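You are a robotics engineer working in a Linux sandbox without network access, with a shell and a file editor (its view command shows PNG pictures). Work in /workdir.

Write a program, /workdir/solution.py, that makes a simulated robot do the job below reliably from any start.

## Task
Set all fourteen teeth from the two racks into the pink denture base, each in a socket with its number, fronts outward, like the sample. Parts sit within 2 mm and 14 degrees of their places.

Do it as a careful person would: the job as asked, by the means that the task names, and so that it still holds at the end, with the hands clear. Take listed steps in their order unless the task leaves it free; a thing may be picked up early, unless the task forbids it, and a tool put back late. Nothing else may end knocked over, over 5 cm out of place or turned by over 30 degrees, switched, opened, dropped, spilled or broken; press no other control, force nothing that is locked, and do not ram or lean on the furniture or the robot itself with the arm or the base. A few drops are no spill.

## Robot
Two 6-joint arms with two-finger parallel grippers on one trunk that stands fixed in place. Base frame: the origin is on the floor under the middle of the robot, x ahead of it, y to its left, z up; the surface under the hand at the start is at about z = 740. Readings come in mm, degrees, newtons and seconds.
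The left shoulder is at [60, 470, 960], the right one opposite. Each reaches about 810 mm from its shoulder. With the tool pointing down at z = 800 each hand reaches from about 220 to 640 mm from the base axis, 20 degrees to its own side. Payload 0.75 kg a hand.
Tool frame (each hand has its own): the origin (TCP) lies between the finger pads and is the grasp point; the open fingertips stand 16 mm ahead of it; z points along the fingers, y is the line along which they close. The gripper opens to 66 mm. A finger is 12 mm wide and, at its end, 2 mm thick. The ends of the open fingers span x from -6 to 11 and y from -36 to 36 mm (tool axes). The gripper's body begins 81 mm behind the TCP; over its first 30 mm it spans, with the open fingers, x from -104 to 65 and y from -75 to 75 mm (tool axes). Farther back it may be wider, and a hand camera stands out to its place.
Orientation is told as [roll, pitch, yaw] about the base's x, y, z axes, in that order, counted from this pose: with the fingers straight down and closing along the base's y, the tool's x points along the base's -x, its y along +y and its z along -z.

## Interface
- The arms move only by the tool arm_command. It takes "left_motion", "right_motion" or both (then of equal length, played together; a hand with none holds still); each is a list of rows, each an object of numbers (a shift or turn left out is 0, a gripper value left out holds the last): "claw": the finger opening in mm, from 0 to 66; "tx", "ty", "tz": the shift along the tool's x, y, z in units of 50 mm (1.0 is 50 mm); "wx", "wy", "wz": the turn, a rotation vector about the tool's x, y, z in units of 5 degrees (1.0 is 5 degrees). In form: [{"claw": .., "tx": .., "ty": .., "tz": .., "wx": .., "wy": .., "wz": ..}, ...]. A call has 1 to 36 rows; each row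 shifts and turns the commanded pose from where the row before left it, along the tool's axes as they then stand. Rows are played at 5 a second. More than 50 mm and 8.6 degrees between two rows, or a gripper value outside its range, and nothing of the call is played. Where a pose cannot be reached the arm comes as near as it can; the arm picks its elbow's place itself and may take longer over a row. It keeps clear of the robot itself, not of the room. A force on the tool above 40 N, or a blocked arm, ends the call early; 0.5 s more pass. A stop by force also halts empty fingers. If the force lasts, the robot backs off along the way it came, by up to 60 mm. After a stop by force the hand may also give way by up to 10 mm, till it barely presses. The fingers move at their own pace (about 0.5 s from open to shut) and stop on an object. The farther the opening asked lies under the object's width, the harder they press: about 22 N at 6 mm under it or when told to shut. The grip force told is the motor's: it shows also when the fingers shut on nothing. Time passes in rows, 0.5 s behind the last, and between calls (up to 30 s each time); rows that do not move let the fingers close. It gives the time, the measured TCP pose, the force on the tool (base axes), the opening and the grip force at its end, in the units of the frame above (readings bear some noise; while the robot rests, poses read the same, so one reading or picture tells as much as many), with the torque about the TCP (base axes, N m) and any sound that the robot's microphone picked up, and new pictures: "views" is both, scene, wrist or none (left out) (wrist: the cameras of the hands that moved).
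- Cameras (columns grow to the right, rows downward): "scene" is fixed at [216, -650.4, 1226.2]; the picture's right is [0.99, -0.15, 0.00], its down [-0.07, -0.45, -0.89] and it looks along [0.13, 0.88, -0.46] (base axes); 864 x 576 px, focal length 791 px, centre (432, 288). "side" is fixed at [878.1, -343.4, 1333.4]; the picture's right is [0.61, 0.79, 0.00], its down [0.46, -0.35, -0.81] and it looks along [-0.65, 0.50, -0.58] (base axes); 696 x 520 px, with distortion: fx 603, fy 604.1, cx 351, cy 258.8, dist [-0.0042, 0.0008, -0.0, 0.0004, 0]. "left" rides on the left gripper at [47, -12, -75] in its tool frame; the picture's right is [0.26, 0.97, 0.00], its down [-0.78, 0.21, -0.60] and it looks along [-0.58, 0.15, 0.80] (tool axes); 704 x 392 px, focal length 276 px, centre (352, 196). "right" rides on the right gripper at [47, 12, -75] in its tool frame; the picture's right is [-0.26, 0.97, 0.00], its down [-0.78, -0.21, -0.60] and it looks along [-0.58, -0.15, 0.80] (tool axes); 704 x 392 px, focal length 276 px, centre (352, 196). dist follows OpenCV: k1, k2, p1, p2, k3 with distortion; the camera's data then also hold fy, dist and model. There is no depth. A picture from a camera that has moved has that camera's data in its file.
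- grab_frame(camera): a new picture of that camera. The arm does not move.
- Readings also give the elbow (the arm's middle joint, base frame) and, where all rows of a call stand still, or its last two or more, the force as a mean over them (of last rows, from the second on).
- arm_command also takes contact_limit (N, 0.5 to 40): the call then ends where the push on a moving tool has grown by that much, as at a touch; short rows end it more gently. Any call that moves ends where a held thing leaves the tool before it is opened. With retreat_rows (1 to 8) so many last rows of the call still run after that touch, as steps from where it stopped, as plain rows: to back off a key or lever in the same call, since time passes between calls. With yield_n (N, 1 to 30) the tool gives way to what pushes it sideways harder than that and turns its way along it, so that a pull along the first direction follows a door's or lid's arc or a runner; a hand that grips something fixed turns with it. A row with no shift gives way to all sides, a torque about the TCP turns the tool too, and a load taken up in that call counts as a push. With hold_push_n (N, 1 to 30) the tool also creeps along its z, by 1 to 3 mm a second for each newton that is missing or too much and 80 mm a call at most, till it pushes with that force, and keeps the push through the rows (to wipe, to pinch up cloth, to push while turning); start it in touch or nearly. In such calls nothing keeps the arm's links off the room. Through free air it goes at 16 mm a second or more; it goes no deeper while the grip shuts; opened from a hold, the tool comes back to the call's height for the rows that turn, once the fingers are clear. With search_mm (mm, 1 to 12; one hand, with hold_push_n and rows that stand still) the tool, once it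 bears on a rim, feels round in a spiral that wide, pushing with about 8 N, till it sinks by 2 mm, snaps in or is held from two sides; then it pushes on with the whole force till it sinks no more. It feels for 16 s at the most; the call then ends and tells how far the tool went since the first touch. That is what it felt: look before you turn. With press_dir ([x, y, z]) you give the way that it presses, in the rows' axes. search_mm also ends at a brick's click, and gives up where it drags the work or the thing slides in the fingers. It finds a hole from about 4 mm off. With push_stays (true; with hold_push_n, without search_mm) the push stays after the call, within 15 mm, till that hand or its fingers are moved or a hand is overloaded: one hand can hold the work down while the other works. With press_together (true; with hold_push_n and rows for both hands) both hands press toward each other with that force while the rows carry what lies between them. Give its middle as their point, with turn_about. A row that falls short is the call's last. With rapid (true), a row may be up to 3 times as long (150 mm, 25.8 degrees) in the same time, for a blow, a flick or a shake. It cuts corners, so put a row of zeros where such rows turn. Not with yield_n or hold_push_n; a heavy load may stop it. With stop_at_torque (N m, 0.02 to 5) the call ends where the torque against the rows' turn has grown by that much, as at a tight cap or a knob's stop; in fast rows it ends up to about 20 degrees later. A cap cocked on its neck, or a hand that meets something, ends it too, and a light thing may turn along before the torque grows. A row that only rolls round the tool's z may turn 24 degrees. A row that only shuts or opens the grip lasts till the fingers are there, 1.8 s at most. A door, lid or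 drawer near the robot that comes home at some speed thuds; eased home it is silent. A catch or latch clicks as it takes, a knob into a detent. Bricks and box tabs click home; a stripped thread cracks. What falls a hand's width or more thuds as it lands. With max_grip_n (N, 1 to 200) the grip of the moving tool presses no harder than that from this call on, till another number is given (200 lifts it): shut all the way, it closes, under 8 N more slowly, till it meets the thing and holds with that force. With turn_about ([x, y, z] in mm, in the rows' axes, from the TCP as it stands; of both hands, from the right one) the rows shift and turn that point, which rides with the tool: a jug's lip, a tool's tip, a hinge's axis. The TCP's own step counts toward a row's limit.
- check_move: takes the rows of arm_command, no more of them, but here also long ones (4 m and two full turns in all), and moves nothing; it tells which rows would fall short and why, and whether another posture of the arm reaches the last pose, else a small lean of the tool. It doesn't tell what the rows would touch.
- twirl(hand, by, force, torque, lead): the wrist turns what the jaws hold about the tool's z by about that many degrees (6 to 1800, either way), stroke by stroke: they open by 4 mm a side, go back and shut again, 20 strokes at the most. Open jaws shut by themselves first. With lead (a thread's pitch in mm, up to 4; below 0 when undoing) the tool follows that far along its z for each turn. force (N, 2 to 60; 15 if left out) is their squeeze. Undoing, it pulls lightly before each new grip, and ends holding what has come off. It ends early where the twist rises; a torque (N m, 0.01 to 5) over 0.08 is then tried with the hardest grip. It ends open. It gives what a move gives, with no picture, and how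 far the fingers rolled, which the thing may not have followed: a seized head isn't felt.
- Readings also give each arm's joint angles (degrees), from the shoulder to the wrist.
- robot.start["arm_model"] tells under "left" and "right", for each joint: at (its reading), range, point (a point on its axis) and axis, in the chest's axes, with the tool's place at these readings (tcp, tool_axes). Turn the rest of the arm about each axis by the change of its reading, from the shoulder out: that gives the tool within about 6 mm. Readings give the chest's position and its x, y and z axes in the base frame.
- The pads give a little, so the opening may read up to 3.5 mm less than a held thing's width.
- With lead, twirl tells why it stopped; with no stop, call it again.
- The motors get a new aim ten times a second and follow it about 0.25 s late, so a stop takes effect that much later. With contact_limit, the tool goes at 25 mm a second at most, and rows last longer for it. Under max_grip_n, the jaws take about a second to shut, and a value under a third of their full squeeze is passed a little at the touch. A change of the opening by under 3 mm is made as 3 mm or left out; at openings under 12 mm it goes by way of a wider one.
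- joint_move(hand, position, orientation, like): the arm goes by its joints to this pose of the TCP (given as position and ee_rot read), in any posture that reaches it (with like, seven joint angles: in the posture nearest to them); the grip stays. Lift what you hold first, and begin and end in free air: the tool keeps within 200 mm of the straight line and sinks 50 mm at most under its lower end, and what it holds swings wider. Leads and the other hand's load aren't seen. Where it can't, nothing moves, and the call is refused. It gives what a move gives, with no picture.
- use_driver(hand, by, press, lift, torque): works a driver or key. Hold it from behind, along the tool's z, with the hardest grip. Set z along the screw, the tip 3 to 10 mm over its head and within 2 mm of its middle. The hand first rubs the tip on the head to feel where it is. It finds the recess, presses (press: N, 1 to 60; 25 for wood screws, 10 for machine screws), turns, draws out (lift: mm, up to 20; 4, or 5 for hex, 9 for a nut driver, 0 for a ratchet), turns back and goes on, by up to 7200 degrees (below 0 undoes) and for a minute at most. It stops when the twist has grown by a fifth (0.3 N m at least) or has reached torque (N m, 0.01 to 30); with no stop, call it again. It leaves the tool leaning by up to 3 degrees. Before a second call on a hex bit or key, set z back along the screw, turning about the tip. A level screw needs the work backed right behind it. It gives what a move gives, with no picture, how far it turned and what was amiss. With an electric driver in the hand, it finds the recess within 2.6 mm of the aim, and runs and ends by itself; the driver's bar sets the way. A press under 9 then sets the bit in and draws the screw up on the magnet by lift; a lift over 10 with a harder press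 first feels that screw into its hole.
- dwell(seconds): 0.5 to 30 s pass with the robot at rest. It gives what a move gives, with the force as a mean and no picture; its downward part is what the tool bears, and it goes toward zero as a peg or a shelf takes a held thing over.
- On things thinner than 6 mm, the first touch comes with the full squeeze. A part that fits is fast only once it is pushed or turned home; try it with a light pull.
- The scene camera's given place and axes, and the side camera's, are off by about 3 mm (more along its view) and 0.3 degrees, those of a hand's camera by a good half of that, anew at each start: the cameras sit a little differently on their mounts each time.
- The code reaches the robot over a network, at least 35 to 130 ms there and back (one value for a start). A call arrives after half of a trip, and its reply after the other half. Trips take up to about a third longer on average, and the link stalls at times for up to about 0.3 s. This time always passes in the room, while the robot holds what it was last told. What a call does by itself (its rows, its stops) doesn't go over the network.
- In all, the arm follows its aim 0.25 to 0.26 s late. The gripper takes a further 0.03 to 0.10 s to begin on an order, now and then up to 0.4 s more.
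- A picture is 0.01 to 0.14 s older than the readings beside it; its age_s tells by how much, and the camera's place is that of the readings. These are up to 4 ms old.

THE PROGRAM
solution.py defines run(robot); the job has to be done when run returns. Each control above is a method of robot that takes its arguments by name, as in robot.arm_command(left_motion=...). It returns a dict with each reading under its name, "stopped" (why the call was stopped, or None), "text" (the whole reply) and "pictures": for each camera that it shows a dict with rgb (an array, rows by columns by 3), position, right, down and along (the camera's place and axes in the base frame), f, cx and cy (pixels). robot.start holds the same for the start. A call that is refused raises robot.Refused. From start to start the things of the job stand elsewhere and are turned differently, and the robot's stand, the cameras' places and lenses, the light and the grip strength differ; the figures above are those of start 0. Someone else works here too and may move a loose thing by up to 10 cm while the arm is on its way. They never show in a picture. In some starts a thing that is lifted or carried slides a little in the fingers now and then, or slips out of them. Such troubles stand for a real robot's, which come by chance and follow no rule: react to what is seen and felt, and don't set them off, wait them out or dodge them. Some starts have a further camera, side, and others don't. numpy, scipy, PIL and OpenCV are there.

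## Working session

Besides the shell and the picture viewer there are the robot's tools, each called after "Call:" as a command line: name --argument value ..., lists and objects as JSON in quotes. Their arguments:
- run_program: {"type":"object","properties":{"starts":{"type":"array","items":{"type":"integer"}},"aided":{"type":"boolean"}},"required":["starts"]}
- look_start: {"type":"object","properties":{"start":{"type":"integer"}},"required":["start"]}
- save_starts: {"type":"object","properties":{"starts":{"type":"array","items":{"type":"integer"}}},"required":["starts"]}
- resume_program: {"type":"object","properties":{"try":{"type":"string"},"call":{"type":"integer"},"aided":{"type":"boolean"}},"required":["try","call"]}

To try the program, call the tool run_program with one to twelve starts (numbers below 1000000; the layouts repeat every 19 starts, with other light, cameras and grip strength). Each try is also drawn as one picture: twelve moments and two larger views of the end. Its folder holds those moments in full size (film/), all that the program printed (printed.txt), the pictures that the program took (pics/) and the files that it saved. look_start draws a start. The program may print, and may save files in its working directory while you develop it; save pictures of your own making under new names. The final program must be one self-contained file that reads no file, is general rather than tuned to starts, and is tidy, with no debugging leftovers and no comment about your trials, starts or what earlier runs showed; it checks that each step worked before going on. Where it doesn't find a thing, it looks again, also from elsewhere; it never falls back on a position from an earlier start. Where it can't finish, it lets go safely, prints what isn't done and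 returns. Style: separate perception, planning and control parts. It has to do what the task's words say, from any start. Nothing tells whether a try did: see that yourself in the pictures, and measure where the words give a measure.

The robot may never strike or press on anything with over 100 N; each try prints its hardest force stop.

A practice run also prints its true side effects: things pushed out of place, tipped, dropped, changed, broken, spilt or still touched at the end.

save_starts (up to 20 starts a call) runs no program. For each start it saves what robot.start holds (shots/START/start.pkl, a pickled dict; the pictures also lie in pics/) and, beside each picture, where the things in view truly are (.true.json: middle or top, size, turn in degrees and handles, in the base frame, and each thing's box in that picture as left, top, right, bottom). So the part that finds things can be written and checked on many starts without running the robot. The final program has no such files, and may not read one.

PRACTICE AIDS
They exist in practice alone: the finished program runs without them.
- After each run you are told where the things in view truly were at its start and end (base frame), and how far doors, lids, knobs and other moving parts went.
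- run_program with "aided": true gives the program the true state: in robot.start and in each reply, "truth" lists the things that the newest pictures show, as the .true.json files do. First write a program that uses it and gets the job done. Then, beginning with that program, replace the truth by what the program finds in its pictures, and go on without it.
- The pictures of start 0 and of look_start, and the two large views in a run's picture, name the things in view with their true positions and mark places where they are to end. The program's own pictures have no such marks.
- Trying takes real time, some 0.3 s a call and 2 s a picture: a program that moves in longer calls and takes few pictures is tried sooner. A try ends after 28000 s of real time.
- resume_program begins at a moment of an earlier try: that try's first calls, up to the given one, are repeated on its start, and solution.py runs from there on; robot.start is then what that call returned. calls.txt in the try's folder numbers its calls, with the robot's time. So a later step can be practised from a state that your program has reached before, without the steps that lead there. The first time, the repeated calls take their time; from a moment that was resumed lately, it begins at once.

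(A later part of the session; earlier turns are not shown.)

```bash
cd /workdir; cat src/k_plan.py
```

```text
# ======================================================================================
# Planning: where the gripper has room
# ======================================================================================

CLUTTER_HEIGHT = 85.0       # other things near the work are no higher than this
LOOKING_Z = TABLE_Z + 65    # the gripper looks at things from no lower than this
DECK = (195.0, 845.0)       # the robot's own deck: how far it reaches in x, and its height
RELEASE = 5.0               # by how much the fingers open to let go of a tooth in a socket


class Arch:
    """The heights of the base and of its teeth, in its own frame."""

    CELL, HALF = 0.5, 110

    def __init__(self):
        points = (np.indices((2 * self.HALF + 1, 2 * self.HALF + 1)).transpose(1, 2, 0) - self.HALF) * self.CELL
        gum = np.zeros(points.shape[:2], np.uint8)
        cv2.polylines(gum, [np.transpose(self.cells(GUM_LINE)[::-1]).astype(np.int32)], False, 1, round(GUM_WIDTH / self.CELL))
        self.bare = np.where(gum, 0, np.where(length(points) < BASE_RADIUS + 2, -PALATE_DEPTH, -np.inf))
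        crowns = np.full((len(SOCKETS), *gum.shape), -99, np.float32)
        for crown, (shape, seat) in zip(crowns, seated_teeth(SOCKETS)):
            surface = carry(seat, shape.surface)
            np.maximum.at(crown, self.cells(surface), surface[:, 2])
            crown[:] = grown(crown, 1)
        self.crowns, self.owners = np.maximum(crowns.max(0), self.bare), crowns.argmax(0)

    def cells(self, points):
        cells = np.clip(points[..., :2] / self.CELL + self.HALF + 0.5, 0, 2 * self.HALF)
        return tuple(np.moveaxis(cells.astype(int), -1, 0))

    def heights(self, points, filled):
        cells, there = self.cells(points), np.array([socket in filled for socket in SOCKETS])
        return np.where(there[self.owners[cells]], self.crowns[cells], self.bare[cells])


ARCH = Arch()


class Bench:
    """What is known about the table and the work on it."""

    def __init__(self, base, racks, things):
        self.base = base
        self.filled = []        # the sockets that hold their teeth
        self.loose = []         # matches of the teeth that stand or lie about
        self.places = []        # where teeth have stood, so that the table is level there
        self.failures = []      # tool poses in which a tooth could not be taken
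        self.racks, self.things = racks, things

    def on_base(self, place):
        return gap(place, self.base[:3, 3]) < BASE_RADIUS + 5 and place[2] > RIM_Z - 25

    def missing_kinds(self):
        """One entry for each empty socket that no loose tooth is known for."""
        return list((self.wanted() - Counter(tooth.shape.kind for tooth in self.loose)).elements())

    def surplus_kinds(self):
        return list(Counter(tooth.shape.kind for tooth in self.loose) - self.wanted())

    def wanted(self):
        return Counter(socket.kind for socket in SOCKETS if socket not in self.filled)

    def socket_under(self, tooth):
        """The socket, so far thought empty, in which a tooth sits right; or None."""
        for socket in SOCKETS:
            seated = replace(tooth, expected=self.base @ socket.seat, change=np.zeros(6))
            if (socket not in self.filled and socket.kind == tooth.shape.kind and tooth.resembles(seated, 14)
                    and length(tooth.middle - seated.middle) < 1.5):
                return socket
        return None

    def teeth_round(self, place):
        """The shapes and poses of the known teeth near a place, but for one right there."""
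        return (crowns_in(self.filled, self.base) * int(gap(place, self.base[:3, 3]) < 2 * BASE_RADIUS)
                + [(tooth.shape, tooth.frame) for tooth in self.loose if 5 < length(tooth.middle - place) < 40])

    def promising_spots(self, sightings, least):
        """The places of the ivory spots in some views that may be teeth, the likeliest first."""
        marks, votes, chances, _ = gather_spots(sightings, 8)
        merits = (votes / (chances + 1.5) - 0.6 * (grown(self.racks, 2) > 0)[map_cells(marks)] - 0.3 * self.things[map_cells(marks)]
                  - np.maximum(gap(marks, self.base[:3, 3]) - 300, 0) / 400)
        return [marks[index] for index in np.argsort(-merits) if merits[index] > least and votes[index] > 0.2 * chances[index]]

    def bareness(self):
        """For each of MAP_POINTS, how far the table is bare round it."""
        taken = self.racks | (opened(self.things, 5) > 0) | (gap(MAP_POINTS, self.base[:3, 3]) < BASE_RADIUS + 10)
        for other in self.loose:
            taken[map_cells(other.middle)] = True
        return ndimage.distance_transform_edt(~taken) * MAP_CELL

    def free_places(self):
        """Places among the teeth where one can be put down, and what speaks against each."""
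        among = np.zeros(self.racks.shape, np.uint8)
        cv2.fillConvexPoly(among, cv2.convexHull(np.transpose(map_cells(np.array(self.places))[::-1]).astype(np.int32)), 1)
        room, places = self.bareness() * among, []
        while len(places) < 14 and room.max() > 18:
            places.append((MAP_POINTS[np.unravel_index(room.argmax(), room.shape)], room.max()))
            room[gap(MAP_POINTS, places[-1][0]) < 50] = 0
        return np.reshape([place for place, _ in places], (-1, 3)), np.array([max(40 - free, 0) / 8 for _, free in places])


class Ground:
    """Maps of how high things stand round a tooth: as far as is known, and as is to be feared.

    Each map has a second, widened form for the sparse points of the gripper's body.
    """

    def __init__(self, bench, tooth=None):
        self.bench = bench
        known = np.where(MAP_POINTS[..., 0] < DECK[0], DECK[1], np.where(bench.racks, RACK_Z, TABLE_Z)).astype(np.float32)
        for other in bench.loose:
            if other is not tooth:
                surface = carry(other.frame, other.shape.surface)
                np.maximum.at(known, map_cells(surface), surface[:, 2])
        away = np.ones(known.shape, np.uint8)
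        away[map_cells(np.array(bench.places + [other.middle for other in bench.loose] + [MAP_CORNER]))] = 0
        away = cv2.distanceTransform(away, cv2.DIST_L2, 3) * MAP_CELL
        feared = TABLE_Z + bench.things * (np.clip(1.5 * (away - 18), 0, CLUTTER_HEIGHT) + 1.5 * np.maximum(away - 125, 0))
        base = RIM_Z + ARCH.heights(carry(inverse(bench.base), MAP_POINTS), bench.filled)
        self.known = grown(known, 1), grown(np.maximum(known, base).astype(np.float32), 6) + 4
        self.feared = feared, grown(np.maximum(feared, TABLE_Z + 15).astype(np.float32), 6) + 4

    def clearances(self, tools, openings):
        """How far the gripper stays above what is known, and above what is feared."""
        fingers, body = carry(tools, finger_points(openings)), carry(tools, BODY_POINTS)
        cells = map_cells(fingers), map_cells(body)
        known, feared = ([heights[own] for heights, own in zip(maps, cells)] for maps in (self.known, self.feared))
        near = gap(fingers, self.bench.base[:3, 3]) < BASE_RADIUS + 3
        arch = RIM_Z + ARCH.heights(carry(inverse(self.bench.base), fingers[near]), self.bench.filled)
        known[0][near] = np.maximum(known[0][near], arch)
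        return [np.minimum((fingers[..., 2] - low).min(-1), (body[..., 2] - high).min(-1)) for low, high in (known, feared)]


def strain(arms, tools):
    """For each arm, how awkward some tool poses are; infinite where they cannot be taken up."""
    costs = []
    for arm in arms:
        joints = arm.calibration.solve(tools, rough=True)
        cost = (np.maximum(42 - joints[..., 2], 0) ** 2 + np.maximum(30 - joints[..., 4], 0) ** 2) / 100
        costs.append(np.where(arm.chain.allows(joints), cost, np.inf))
    return np.array(costs)


def viewpoints(arm, target, ground, opening, nearest=110, above=0.5):
    """Joint angles for close looks at a place, each from as new a side as possible.

    above is how far, in focal lengths, the place is to appear above the picture's middle.
    """
    mount, distances = arm.calibration.mount, np.arange(nearest, 230.0, 6)
    leans, yaws = (grid.ravel() for grid in np.meshgrid((8, 30, 42), np.arange(0, 360, 20)))
    turns = (turn('z', yaws + heading(target - arm.chain.shoulder)) @ turn('y', 180 - leans))[:, :3, :3]
    rays = turns @ mount[:3, :3] @ unit(np.array([0, -above, 1]))
    tools = pose(turns[:, None], (target - turns @ mount[:3, 3])[:, None] - distances[:, None] * rays[:, None])
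    known, feared = ground.clearances(tools, opening)
    fits = (known > 8) & (feared > 0) & (carry(tools, np.vstack([BODY_POINTS, FINGERTIP]))[..., 2].min(-1) > LOOKING_Z)
    tools = tools[np.arange(len(tools)), fits.argmax(1)]
    usable = fits.any(1) & (strain([arm], tools)[0] < np.inf)
    merits = np.where(usable, -distances[fits.argmax(1)] - 2 * np.abs(leans - 30) / 3, -np.inf)
    joints, novelty = arm.calibration.solve(tools), np.full(len(rays), 0.8)
    for _ in range(usable.sum()):
        best = np.argmax(merits + 200 * novelty - 0.15 * np.abs(joints - arm.joints).max(1))
        merits[best], novelty = -np.inf, np.minimum(novelty, length(rays - rays[best]))
        yield joints[best]


def face(arm, target, distance, lean, side_lean, spin, beside=0):
    """Joint angles that put a target into the finger-free half of the hand's view; or None.

    The hand leans further outward than asked where it could not reach otherwise.
    """
    azimuth = heading(target - arm.chain.shoulder)
    for lean in range(lean, 41, 3):
        tool = (shift(*target) @ turn('z', azimuth) @ turn('x', side_lean) @ turn('y', 180 - lean)
                @ turn('z', spin) @ shift(-8, beside, -distance - FINGERTIP[2]))
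        joints = arm.calibration.solve(tool)
        if arm.chain.allows(joints):
            return joints
    return None


def base_lookout(arm, spin, bench):
    """Joint angles that show the base, and a held tooth against bare table beside it."""
    bareness, options = bench.bareness(), []
    for extra in (0, -40, 40, -80, 80):
        for beside in (-60, 60):
            joints = face(arm, bench.base[:3, 3], 42, 0, 0, wrap(spin + extra), beside)
            if joints is not None:
                tool = arm.calibration.tool(joints)
                eye = (tool @ arm.calibration.mount)[:3, 3]
                ray = carry(tool, FINGERTIP) - eye
                backdrop = bareness[map_cells(eye + ray * (TABLE_Z - eye[2]) / ray[2])]
                options.append((min(backdrop, 30) - abs(extra) / 8 - tilt_of(tool @ FINGERS_DOWN) / 3, joints))
    return max(options, key=lambda option: option[0], default=(0, None))[1]


# ======================================================================================
# Planning: how to hold a tooth and where to take it
# ======================================================================================

# How far up a standing tooth the fingers take it: on its front and back, and on its sides.
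GRIP_HEIGHTS = {'central incisor': (10.2, 13.6), 'lateral incisor': (10.2, 13.4), 'canine': (10.5, 12.5),
                'premolar': (11.9, 12.3), 'molar': (11.9, 12.3)}
LEANS = (-42, -34, -26, -18, -9, 0, 8, 15, 22, 28, 34, 39, 44)


@dataclass(eq=False)
class Hold:
    """A way to hold a tooth, or a stack of such ways."""
    shape: Shape
    tool: np.ndarray        # the tool's pose in the tooth's frame
    width: np.ndarray

    def __getitem__(self, index):
        return Hold(self.shape, self.tool[index], np.asarray(self.width)[index])

    def __add__(self, other):
        return Hold(self.shape, np.concatenate([self.tool, other.tool]), np.r_[self.width, other.width])

    @property
    def approach(self):
        """The opening with which the fingers come down round the tooth."""
        return np.maximum(self.width + 8, 13.0)

    @property
    def lean(self):
        """Of the tool from the tooth's axis; positive where the camera looks at the tooth's side."""
        return np.degrees(np.arctan2(-self.tool[..., 2, 0], -self.tool[..., 2, 2]))

    @property
    def skew(self):
        """By how much the fingers close aslant of the tooth's faces."""
        return np.abs((heading(self.tool[..., :2, 1]) + 45) % 90 - 45)

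    @property
    def blind(self):
        """Whether the camera looks along the tooth, so that the crown hides the root."""
        return np.abs(self.lean + 25) < 21

    @property
    def rolling(self):
        """Whether the fingers are on the slopes of a front tooth."""
        return (self.shape.period == 360) & (np.abs(self.tool[..., 1, 1]) > 0.5)

    @property
    def cost(self):
        return (np.abs(self.lean - 8) / 12 + self.skew / 5 + 3.0 * self.blind + 2.0 * self.rolling
                + 4.0 * (self.blind & self.rolling))


def centred(shape, tools):
    """Holds with some tool poses shifted so that the tooth is midway between the fingers."""
    points = carry(inverse(tools), shape.surface[::3])
    across = np.where(points[..., 2] < FINGERTIP[2], points[..., 1], np.nan)
    low, high = np.nanmin(across, -1), np.nanmax(across, -1)
    return Hold(shape, tools @ pose(position=np.outer(low + high, (0, 0.5, 0))), high - low)


def standing_holds(shape):
    return centred(shape, np.array([
        standing(0, 0, GRIP_HEIGHTS[shape.kind][60 < yaw % 180 < 120], yaw) @ turn('y', 180 - lean) @ shift(*-GRIP_POINT)
        for yaw in range(0, 360, 15) for lean in LEANS]))


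STANDING_HOLDS = {kind: standing_holds(shape) for kind, shape in SHAPES.items()}


def holds_of(tooth):
    """The ways to take a tooth.  A lying one is pinched level, right down at what it lies on."""
    if tilt_of(tooth.frame) < 45:
        return STANDING_HOLDS[tooth.shape.kind]
    crown, floor = carry(tooth.frame, (0, 0, 13)), carry(tooth.frame, tooth.shape.surface)[:, 2].min()
    corner = standing(*crown[:2], max(floor, TABLE_Z) + 0.3, heading(-tooth.frame[:3, 2]))
    tools = [corner @ turn('y', 180 - slope) @ shift(np.clip(-slope / 4, -4.9, 4.9), 0, 0) @ turn('z', spin) @ shift(*-FINGERTIP)
             for slope in (-35, -25, -12, 0, 12, 22, 30, 36, 42) for spin in (0, 180)]
    return centred(tooth.shape, inverse(tooth.frame) @ np.array(tools))


def room_to_sink(hold, mouth, filled):
    """How deep a root can enter a socket's mouth before the fingers touch: while they hold it, and as they let go."""
    outlines = (carry(mouth @ hold.tool, finger_points(hold.width - PAD_GIVE + play)) for play in (0, RELEASE))
    return np.minimum.accumulate([(points[..., 2] - ARCH.heights(points, filled)).min(-1) for points in outlines])


def mouths_of(socket):
    """The poses of a tooth about to enter a socket: two where it looks the same both ways round."""
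    return socket.frame @ turn('z', np.arange(0, 360, SHAPES[socket.kind].period))


def next_aim(misses):
    """Where to try a socket's mouth next, from where the root has landed on its rim so far."""
    grid = np.mgrid[-3:3.1:0.25, -3:3.1:0.25].reshape(2, -1).T
    belief = np.exp(-(length(grid) / 1.3) ** 2)
    for miss in misses:
        belief *= 1 - 0.9 * np.exp(-(length(grid - miss[:2]) / 0.9) ** 4)
    return np.r_[grid[(np.exp(-(length(grid[:, None] - grid) / 0.8) ** 2) @ belief).argmax()], 0]


@dataclass(eq=False)
class Move:
    """An arm takes a tooth with a hold, to bring it to a socket in the end."""
    tooth: Match
    socket: Socket
    arm: object
    hold: Hold


class Planner:
    """Chooses the cheapest ways for the teeth.  Costs are arrays over the arms, the holds and the poses."""

    DETOUR = 9.0        # the cost of putting a tooth down to take it anew

    def __init__(self, arms, bench):
        self.arms, self.bench = arms, bench

    def table_costs(self, holds, frames, ground):
        """Of taking a tooth, or of putting it down, in some poses."""
        tools = frames @ holds.tool[:, None]
        costs = strain(self.arms, tools) + strain(self.arms, shift(0, 0, 45) @ tools) / 2
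        crowding, possible = np.zeros(costs.shape[1:]), np.argwhere(costs.min(0) < np.inf)
        for part in np.array_split(possible, len(possible) // 1000 + 1):
            known, feared = ground.clearances(tools[tuple(part.T)], holds.approach[part[:, 0]])
            crowding[tuple(part.T)] = np.where(known < -4, np.inf, 5 * np.maximum(-known, 0) + np.maximum(-feared, 0) / 4)
        for failure in self.bench.failures:
            crowding += 6 * ((length(tools[..., :3, 3] - failure[:3, 3]) < 10)
                             & ((tools[..., :3, :3] * failure[:3, :3]).sum((-1, -2)) > 2.9))
        return costs + crowding

    def reach_costs(self, holds, socket, ground):
        """Of bringing a tooth to each of a socket's mouths."""
        tools = self.bench.base @ mouths_of(socket) @ holds.tool[:, None]
        body = carry(tools, BODY_POINTS)
        known, feared = ((body[..., 2] - 6 - maps[1][map_cells(body)]).min(-1) for maps in (ground.known, ground.feared))
        return (2 * strain(self.arms, tools) + strain(self.arms, shift(0, 0, 20) @ tools) / 2 + holds.cost[:, None]
                + np.where(known < -6, np.inf, np.maximum(-feared, 0) / 4))

    @staticmethod
    def sinking_costs(holds, socket, filled):
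        """Of the want of room at each of a socket's mouths."""
        shut, parted = np.stack([room_to_sink(holds, mouth, filled) for mouth in mouths_of(socket)], -1)
        return np.where((shut < 2.5) | (parted < 1.5), np.inf, 2 * np.maximum(5 - shut, 0) ** 2 + 2 * np.maximum(3.5 - parted, 0) ** 2)

    def socket_costs(self, holds, socket, ground):
        return self.reach_costs(holds, socket, ground) + self.sinking_costs(holds, socket, self.bench.filled)

    def rests(self, tooth, first, socket, ground):
        """Poses to put a tooth down in, and the cost of all the way through each for some first holds."""
        places, doubts = self.bench.free_places()
        later, attitudes = STANDING_HOLDS[tooth.shape.kind], [np.eye(4)]
        later = later[later.skew < 1]
        if tilt_of(tooth.frame) >= 45:
            floor = carry(tooth.frame, tooth.shape.surface)[:, 2].min()
            attitudes.append(shift(*-tooth.middle[:2], -floor) @ tooth.frame)
            later = later + holds_of(tooth)
        turns = turn('z', np.arange(0, 360, 15))[:, None] @ np.array(attitudes)
        frames = pose(position=places)[:, None, None] @ turns
        holds = first + later
        table = self.table_costs(holds, frames.reshape(-1, 4, 4), ground)
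        onward = direct = self.socket_costs(holds, socket, ground).min(-1)
        for _ in range(3):
            after = (table + onward[..., None])[:, len(first.width):].min((0, 1)).reshape(frames.shape[:3])
            beside = np.minimum(np.maximum(np.roll(after, 1, 1), np.roll(after, -1, 1)), after + 10)
            costs = table + self.DETOUR + (0.7 * after + 0.3 * beside + doubts[:, None, None]).ravel()
            costs += holds.cost[:, None] / 2
            onward = np.minimum(direct, costs.min(-1, initial=np.inf))
        return frames.reshape(-1, 4, 4), costs[:, :len(first.width)]

    def share_out(self):
        """Give each loose tooth a socket: for each socket its tooth, the holds and their costs."""
        bench, options = self.bench, {}
        empty = [socket for socket in SOCKETS if socket not in bench.filled]
        table = np.full((len(bench.loose), len(empty)), 1e6)
        for row, tooth in enumerate(bench.loose):
            ground, holds = Ground(bench, tooth), holds_of(tooth)
            taking = self.table_costs(holds, tooth.frame[None], ground)
            anew = STANDING_HOLDS[tooth.shape.kind]
            anew = anew[anew.skew < 1]
            taking = np.concatenate([taking, np.full((len(self.arms), len(anew.width), 1), min(taking.min(), 50) + self.DETOUR)], 1)
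            holds, taking = (holds + anew)[taking.min((0, 2)) < np.inf], taking[:, taking.min((0, 2)) < np.inf]
            for column, socket in enumerate(empty):
                if socket.kind == tooth.shape.kind:
                    options[row, column] = tooth, holds, (taking + self.reach_costs(holds, socket, ground)).min(0)
                    table[row, column] = min((options[row, column][2] + self.sinking_costs(holds, socket, bench.filled)).min(), 100)
        return {empty[pair[1]]: options[pair] for pair in zip(*linear_sum_assignment(table)) if pair in options}

    def agenda(self):
        """Teeth and their sockets: first those that had better precede their neighbours, then the hard ones."""
        shares = self.share_out()
        costs = np.zeros((len(SOCKETS), 2, 2))      # by whether the neighbours before and after are set earlier
        for socket, (_, holds, reaching) in shares.items():
            index = SOCKETS.index(socket)
            for before, after in np.ndindex(2, 2):
                filled = self.bench.filled + SOCKETS[max(index - before, 0):index] + SOCKETS[index + 1:index + 1 + after]
                costs[index, before, after] = min((reaching + self.sinking_costs(holds, socket, filled)).min(), 100)
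        orders = np.indices([2] * (len(SOCKETS) + 1)).reshape(len(SOCKETS) + 1, -1).T
        before, after = orders[:, :-1], 1 - orders[:, 1:]
        totals = costs[np.arange(len(SOCKETS)), before, after].sum(1)
        regrets = np.where(before + after == 0, totals[:, None], np.inf).min(0) - costs[:, 0, 0] / 30
        return [(shares[socket][0], socket) for socket in sorted(shares, key=lambda socket: regrets[SOCKETS.index(socket)])]

    def next_move(self):
        """How to take the next tooth; None if no loose tooth can be brought to a socket."""
        for tooth, socket in sorted(self.agenda(), key=lambda pair: not self.bench.on_base(pair[0].middle)):
            holds, ground = holds_of(tooth), Ground(self.bench, tooth)
            taking = self.table_costs(holds, tooth.frame[None], ground)[..., 0]
            costs = taking + self.socket_costs(holds, socket, ground).min(-1)
            if costs.min() > (taking + holds.cost / 2).min() + self.DETOUR:
                easy = np.unique(np.argsort(taking + holds.cost / 2)[:, :20])
                detours = self.rests(tooth, holds[easy], socket, ground)[1].min(-1, initial=np.inf)
                costs[:, easy] = np.minimum(costs[:, easy], taking[:, easy] + detours)
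            if costs.min() < np.inf:
                arm, hold = np.unravel_index(costs.argmin(), costs.shape)
                return Move(tooth, socket, self.arms[arm], holds[hold])
        return None

    def destination(self, move, straight_on=True):
        """For a tooth in the hand: a mouth of its socket and None, or None and a pose on the table."""
        arm, ground = self.arms.index(move.arm), Ground(self.bench, move.tooth)
        direct = self.socket_costs(move.hold[None], move.socket, ground)[arm, 0] + (0 if straight_on else np.inf)
        if direct.min() > self.DETOUR:
            frames, costs = self.rests(move.tooth, move.hold[None], move.socket, ground)
            if costs[arm, 0].min(initial=np.inf) + 2 < direct.min():
                return None, frames[costs[arm, 0].argmin()]
        return mouths_of(move.socket)[direct.argmin()] if direct.min() < np.inf else None, None
```

```bash
cd /workdir; cat src/m_arm.py; cat dev/j10.py dev/insp.py dev/j11.py
```

```text
# ======================================================================================
# Control: one arm
# ======================================================================================

TRAVEL_Z = RIM_Z + 34       # the gripper crosses the table no lower than this


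class Trouble(Exception):
    """A step did not work."""


class Arm:
    """Moves one arm to true poses in spite of the sag and friction of its joints.

    Friction holds a joint still until its aim is a dead band away.  So a joint that is to
    move is aimed that much beyond its goal, and every move ends with all aims set back to
    the middles of their bands, where nothing creeps.
    """

    SAG = np.array([0, 0.0030, 0.0015, 0, 0, 0])        # degrees for each millimetre of lever
    BAND = np.array([0.15, 1.33, 0.38, 0.14, 0.20, 0.16])
    BIAS = np.array([0, -0.1, -0.05, 0, 0.03, 0])
    LEEWAY = np.array([0.06, 0.22, 0.15, 0.1, 0.12, 0.1])       # by how much bands and biases may be relearnt

    def __init__(self, robot, hand):
        self.robot, self.hand = robot, hand
        self.chain = Chain(robot.start['arm_model'][hand], np.array(robot.start['chest position']))
        self.parked = np.array([np.copysign(10, -self.chain.shoulder[1]), 0, 108, 0, 72, 0])
        self.band, self.bias = self.BAND, self.BIAS
        self.holding = False
        self.read(robot.start)
        self.aim = self.measured
        self.calibration = Calibration(self.chain, inverse(self.measured) @ camera_pose(robot.start['pictures'][hand]))

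    @property
    def tool(self):
        return self.calibration.tool(self.joints)

    def read(self, reply):
        rotation = Rotation.from_euler('xyz', reply[f'{self.hand}_ee_rot'], degrees=True).as_matrix()
        self.measured = pose(rotation, reply[f'{self.hand}_position']) @ FINGERS_DOWN
        self.joints = self.chain.solve(self.measured)
        self.opening = reply[f'{self.hand}_width']
        self.reply = reply

    def view(self):
        """The view of the hand's camera from where it stands."""
        picture = (self.reply.get('pictures') or {}).get(self.hand)
        if picture is None:
            picture = self.robot.grab_frame(camera=self.hand)['pictures'][self.hand]
        return View(picture, self.calibration, self.joints, self.opening)

    def jump(self, joints):
        """Go by the robot's own joint move, which also makes its aim known exactly."""
        aim = self.chain.tool(joints)
        angles = Rotation.from_matrix((aim @ inverse(FINGERS_DOWN))[:3, :3]).as_euler('xyz', degrees=True)
        self.read(self.robot.joint_move(hand=self.hand, position=aim[:3, 3].tolist(), orientation=angles.tolist()))
        self.aim = aim

    def play(self, aims, opening=None, look=False, **options):
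        """Send a row for each set of joint aims; an opening goes with the first."""
        most_mm, most_degrees = (140, 24) if options.get('rapid') else (48, 8.2)
        rows = []
        for aim in self.chain.tool(np.array(aims)):
            step = step_of(inverse(self.aim) @ aim)
            count = int(max(length(step[:3]) / most_mm, length(step[3:]) / most_degrees)) + 1
            for index in range(count):
                travel = step[:3] @ motion(step * index / count)[:3, :3]
                values = np.r_[travel / 50, step[3:] / 5] / count
                rows.append(dict(zip(('tx', 'ty', 'tz', 'wx', 'wy', 'wz'), values.tolist())))
            self.aim = aim
        if opening is not None:
            rows[0]['claw'] = float(opening)
        while rows:
            part, rows = rows[:36], rows[36:]
            views = 'wrist' if look and not rows else 'none'
            self.read(self.robot.arm_command(**{f'{self.hand}_motion': part}, views=views, **options))
            if self.reply['stopped']:
                self.aim = self.measured
                raise Trouble(f"the {self.hand} arm stopped: {self.reply['stopped']}")

    def resting_aim(self, joints):
        return joints - self.SAG * self.chain.levers(joints) - self.bias

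    def learn(self, goal, way):
        """Correct the bands and biases by how the joints, going some way, have missed a goal."""
        miss = np.clip(self.joints - goal, -0.4, 0.4)
        self.bias = self.BIAS + np.clip(self.bias - self.BIAS + np.where(way, 0.12, 0.3) * miss, -self.LEEWAY, self.LEEWAY)
        self.band = self.BAND + np.clip(self.band - self.BAND - 0.08 * way * miss, -self.LEEWAY, self.LEEWAY)

    def follow(self, path, **options):
        """Pass through a list of joint angles and come to rest at the last."""
        aims, previous, way = [], self.joints, np.zeros(6)
        for joints in path:
            way = np.where(np.abs(joints - previous) > 0.02, np.sign(joints - previous), way)
            aims.append(self.resting_aim(joints) + way * self.band)
            previous = joints
        self.play(aims + [aims[-1], self.resting_aim(path[-1])], **options)
        if not options.get('rapid'):
            self.learn(path[-1], way)

    def travel(self, goal, **options):
        """Swing to some joint angles, over all that is on the table."""
        distance = length(self.chain.tool(goal)[:3, 3] - self.measured[:3, 3])
        count = int(max(distance / 45, np.abs(goal - self.joints).max() / 16)) + 3
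        share = (1 - np.cos(np.linspace(0, np.pi, count + 1)[1:, None])) / 2
        path = self.joints + share * (goal - self.joints)
        outline = np.vstack([finger_points(max(self.opening, options.get('opening', 0))), BODY_POINTS])
        for joints in path[:-1]:
            heights = carry(self.calibration.tool(joints), outline)[:, 2]
            joints[1] += max(TRAVEL_Z - heights.min(), 0) / self.chain.jacobian(joints, outline[heights.argmin()])[1, 2]
        self.follow(path, rapid=True, **options)

    def look_from(self, joints, opening=WIDE_OPEN):
        self.travel(joints, look=True, **({} if self.holding else {'opening': opening}))
        return self.view()

    def park(self):
        """Fold away on the arm's own side."""
        if np.abs(self.joints - self.parked).max() > 8:
            self.travel(self.parked)
            self.jump(self.parked)

    def glide(self, goal, pace=10.0, **options):
        """Take the tool straight to a true pose, pace millimetres to the row."""
        start = self.tool
        step = step_of(inverse(start) @ goal)
        count = int(max(length(step[:3]) / pace, length(step[3:]) / 6)) + 1
        path = self.calibration.solve(start @ np.array([motion(step * index / count) for index in range(1, count + 1)]))
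        self.follow(np.clip(path, Chain.LOWEST - [4, 4, 12, 4, 8, 4], Chain.HIGHEST + [4, 1.5, 4, 4, 4, 4]), **options)

    def rise(self, height, pace=10.0, **options):
        self.glide(shift(0, 0, height) @ self.tool, pace, **options)

    def nudge(self, change):
        """Turn some joints a little while friction holds the others."""
        goal, way = self.joints + change, np.sign(change)
        rest = self.resting_aim(goal)
        self.play([rest + way * self.band] * 2 + [rest])
        self.learn(goal, way)

    def slope(self, point):
        """The way a point of the tool goes for each millimetre that the shoulder alone lifts it."""
        swing = self.chain.jacobian(self.joints, point)[1]
        return swing / swing[2]

    def sink(self, point, level, press=5.0):
        """Lower a point of the tool to a level by the shoulder alone, which keeps it on a known line.

        It stops short where it bears on something, with its aim press millimetres further down.
        """
        shoulder, rate = np.eye(6)[1], -self.chain.jacobian(self.joints, point)[1, 2]
        aim, asked = self.resting_aim(self.joints) + shoulder * self.band, carry(self.tool, point)[2]
        for most in (np.inf, 3, 3, 3):
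            height = carry(self.tool, point)[2]
            note('  sink', '%.1f %.1f' % (height - level, asked - level))  #DEV
            if height < level + 0.7 or height - asked > press:
                break
            step = np.clip(height - level, 1.2, most)
            aim, asked = aim + shoulder * step / rate, asked - step
            self.play([aim] * 2)

    def settle(self, point, target, level, height, along=UP, tries=10):
        """Bring a point of the tool within height of a target, and within level of a line through it.

        Returns by how much it is left off that line and off that height.
        """
        for remaining in range(tries, -1, -1):
            error = target - carry(self.tool, point)
            beside = (error - along * error[2])[:2]
            if not remaining or (length(beside) <= level and abs(error[2]) <= height):
                return length(beside), abs(error[2])
            swings = self.chain.jacobian(self.joints, point)
            flat = (swings - along * swings[:, 2:])[:, :2]
            second = max((4, 3, 2), key=lambda joint: abs(np.linalg.det(unit(flat[[0, joint]]))) + (0.25 * joint - 1))
            if abs(error[2]) > 0.8 * height:
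                used, angles = [0, 1, second], np.linalg.solve(swings[[0, 1, second]].T, error)
            else:
                used, angles = [0, second], np.linalg.solve(flat[[0, second]].T, beside)
            change = np.zeros(6)
            change[used] = np.clip(angles * (np.abs(angles) * length(swings[used]) > 0.6 * level), -3, 3)
            self.nudge(change)

    def grip(self, opening):
        """Move the fingers alone."""
        self.play([self.resting_aim(self.joints)] * 2, opening)
        self.holding = opening == 0


exec(open('/workdir/dev/insp.py').read())
H=np.arange(-3.5,6.1,.25)
def prof(view,socket,filled,dz=0):
    eye=view.camera[:3,3];shape,seat=SHAPES[socket.kind],socket.seat@shift(0,0,dz);rest=seated_teeth([s for s in filled if s is not socket])
    crown=shape.surface[shape.surface[:,2]>12];spots,faces=carry(seat,crown),shape.lookup(crown)[:,1:4]@seat[:3,:3].T;rays=unit(spots-eye)
    up=unit(UP-rays*rays[:,2:]);o=np.flatnonzero((np.abs((faces*rays).sum(1))<.15)&((faces*up).sum(1)>.6))
    spots,faces,rays=spots[o],faces[o],rays[o]
    free=~(blocked(rest,spots+faces,rays)|blocked(rest,spots+faces,-rays)|blocked([(shape,seat)],spots+faces,rays)|blocked([(shape,seat)],spots+faces,-rays))&view.shows(spots+3*UP)&view.shows(spots)&(rays[:,2]>-.9)
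    if free.sum()<4: return None
    px=view.project(spots[free][:,None]+H[:,None]*UP)
    F=np.stack([sample(view.colour[...,c],px) for c in range(3)],-1);Lg=np.log(F+.05)
    f=np.stack([.25*Lg[...,1],Lg[...,1]-Lg[...,2],.5*(Lg[...,0]-Lg[...,1])],-1)
    f=ndimage.gaussian_filter1d(f,2,axis=1,order=1,mode='nearest')
    return length(f.mean(0)),length(f).mean(0)
R={0:[],-2.5:[]};ps=[]
for run,f,V,seated,astray in inspections():
    for s in f:
        for dz in (0,-2.5) if s in seated else (0,):
            P=[p for p in (prof(v,s,f,dz) for v in V) if p is not None]
            h=[H[p[0].argmax()] for p in P]
            if s in seated: R[dz].append(h);ps.append((run,V[0].n,s.name,dz,[p[0] for p in P]))
            else: print('bad',run,V[0].n,s.name,h);ps.append((run,V[0].n,s.name,9,[p[0] for p in P]))
for dz,r in R.items():
    a=np.concatenate(r);print(dz,len(r),'views',np.bincount([len(x) for x in r]),np.histogram(a,[-4,-2,-1,0,.5,1,1.5,2,3,4,7])[0])
pickle.dump(ps,open('/workdir/out/ps.pkl','wb'))
exec(open('/workdir/dev/kv.py').read())
S={s.name:s for s in SOCKETS}
def inspections():
    for run,fl,V in pickle.load(open('/workdir/out/insp.pkl','rb')):
        out=[]
        for d in V:
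            ch=Chain.__new__(Chain);ch.__dict__=d['cal'][0];c=Calibration(ch,d['cal'][1]);c.values=d['cal'][2];v=View(Pic(d['p']),c,d['j'],d['o']).from_frame(d['B']);v.n=d['n'];v.T=d['T'];out.append(v)
        if out:
            T=sum([v.T for v in out],[]);seated=[s for s in SOCKETS if any(gap(t[1],s.frame[:3,3])<2.2 and t[1][2]<RIM_Z*0+2.6 and t[2]<8 for t in T)]
            astray=[t for t in out[0].T if not any(gap(t[1],s.frame[:3,3])<2.2 and t[1][2]<2.6 and t[2]<8 for s in SOCKETS) and t[1][2]>-25]
            yield run,[S[n] for n in fl],out,seated,astray
import pickle,numpy as np
ps=pickle.load(open('/workdir/out/ps.pkl','rb'));H=np.arange(-3.5,6.1,.25);np.set_printoptions(precision=2,suppress=True,linewidth=200)
def score(p,lo,hi):
    pk=np.r_[False,(p[1:-1]>=p[:-2])&(p[1:-1]>=p[2:]),False]&(H>=lo)&(H<=hi);return (p*pk).max()/p.max()
for lo,hi,th in((-.5,1.75,.99),(-.5,1.75,.7),(-.5,1.75,.5),(-.75,2,.7),(-.5,2,.7),(-.5,2,.5)):
    out=[]
    for dz in(0,-2.5,9):
        S=[np.array([score(p,lo,hi)>th for p in r[4]]) for r in ps if r[3]==dz];many=[s for s in S if len(s)>=4]
        out.append('%s per view %.2f first2 %.2f  many(%d) ok %d'%(dz,np.concatenate(S).mean(),np.mean([s[:2].all() for s in S if len(s)>=2]),len(many),sum(s.mean()>.5 for s in many)))
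    print(lo,hi,th,' | '.join(out))
for r in ps:
    s=np.array([score(p,-.5,2) for p in r[4]])
    if r[3]==0 and len(s)>=3 and (s>.7).mean()<=.5 or r[3]==9: print(r[:4],s,np.array([H[p.argmax()] for p in r[4]]))
import collections
d=collections.defaultdict(list)
for r in ps:
    if r[3]==0: d[r[2][0]]+=[H[p.argmax()] for p in r[4]]
print({k:np.percentile(v,[10,50,90]) for k,v in sorted(d.items())})
```

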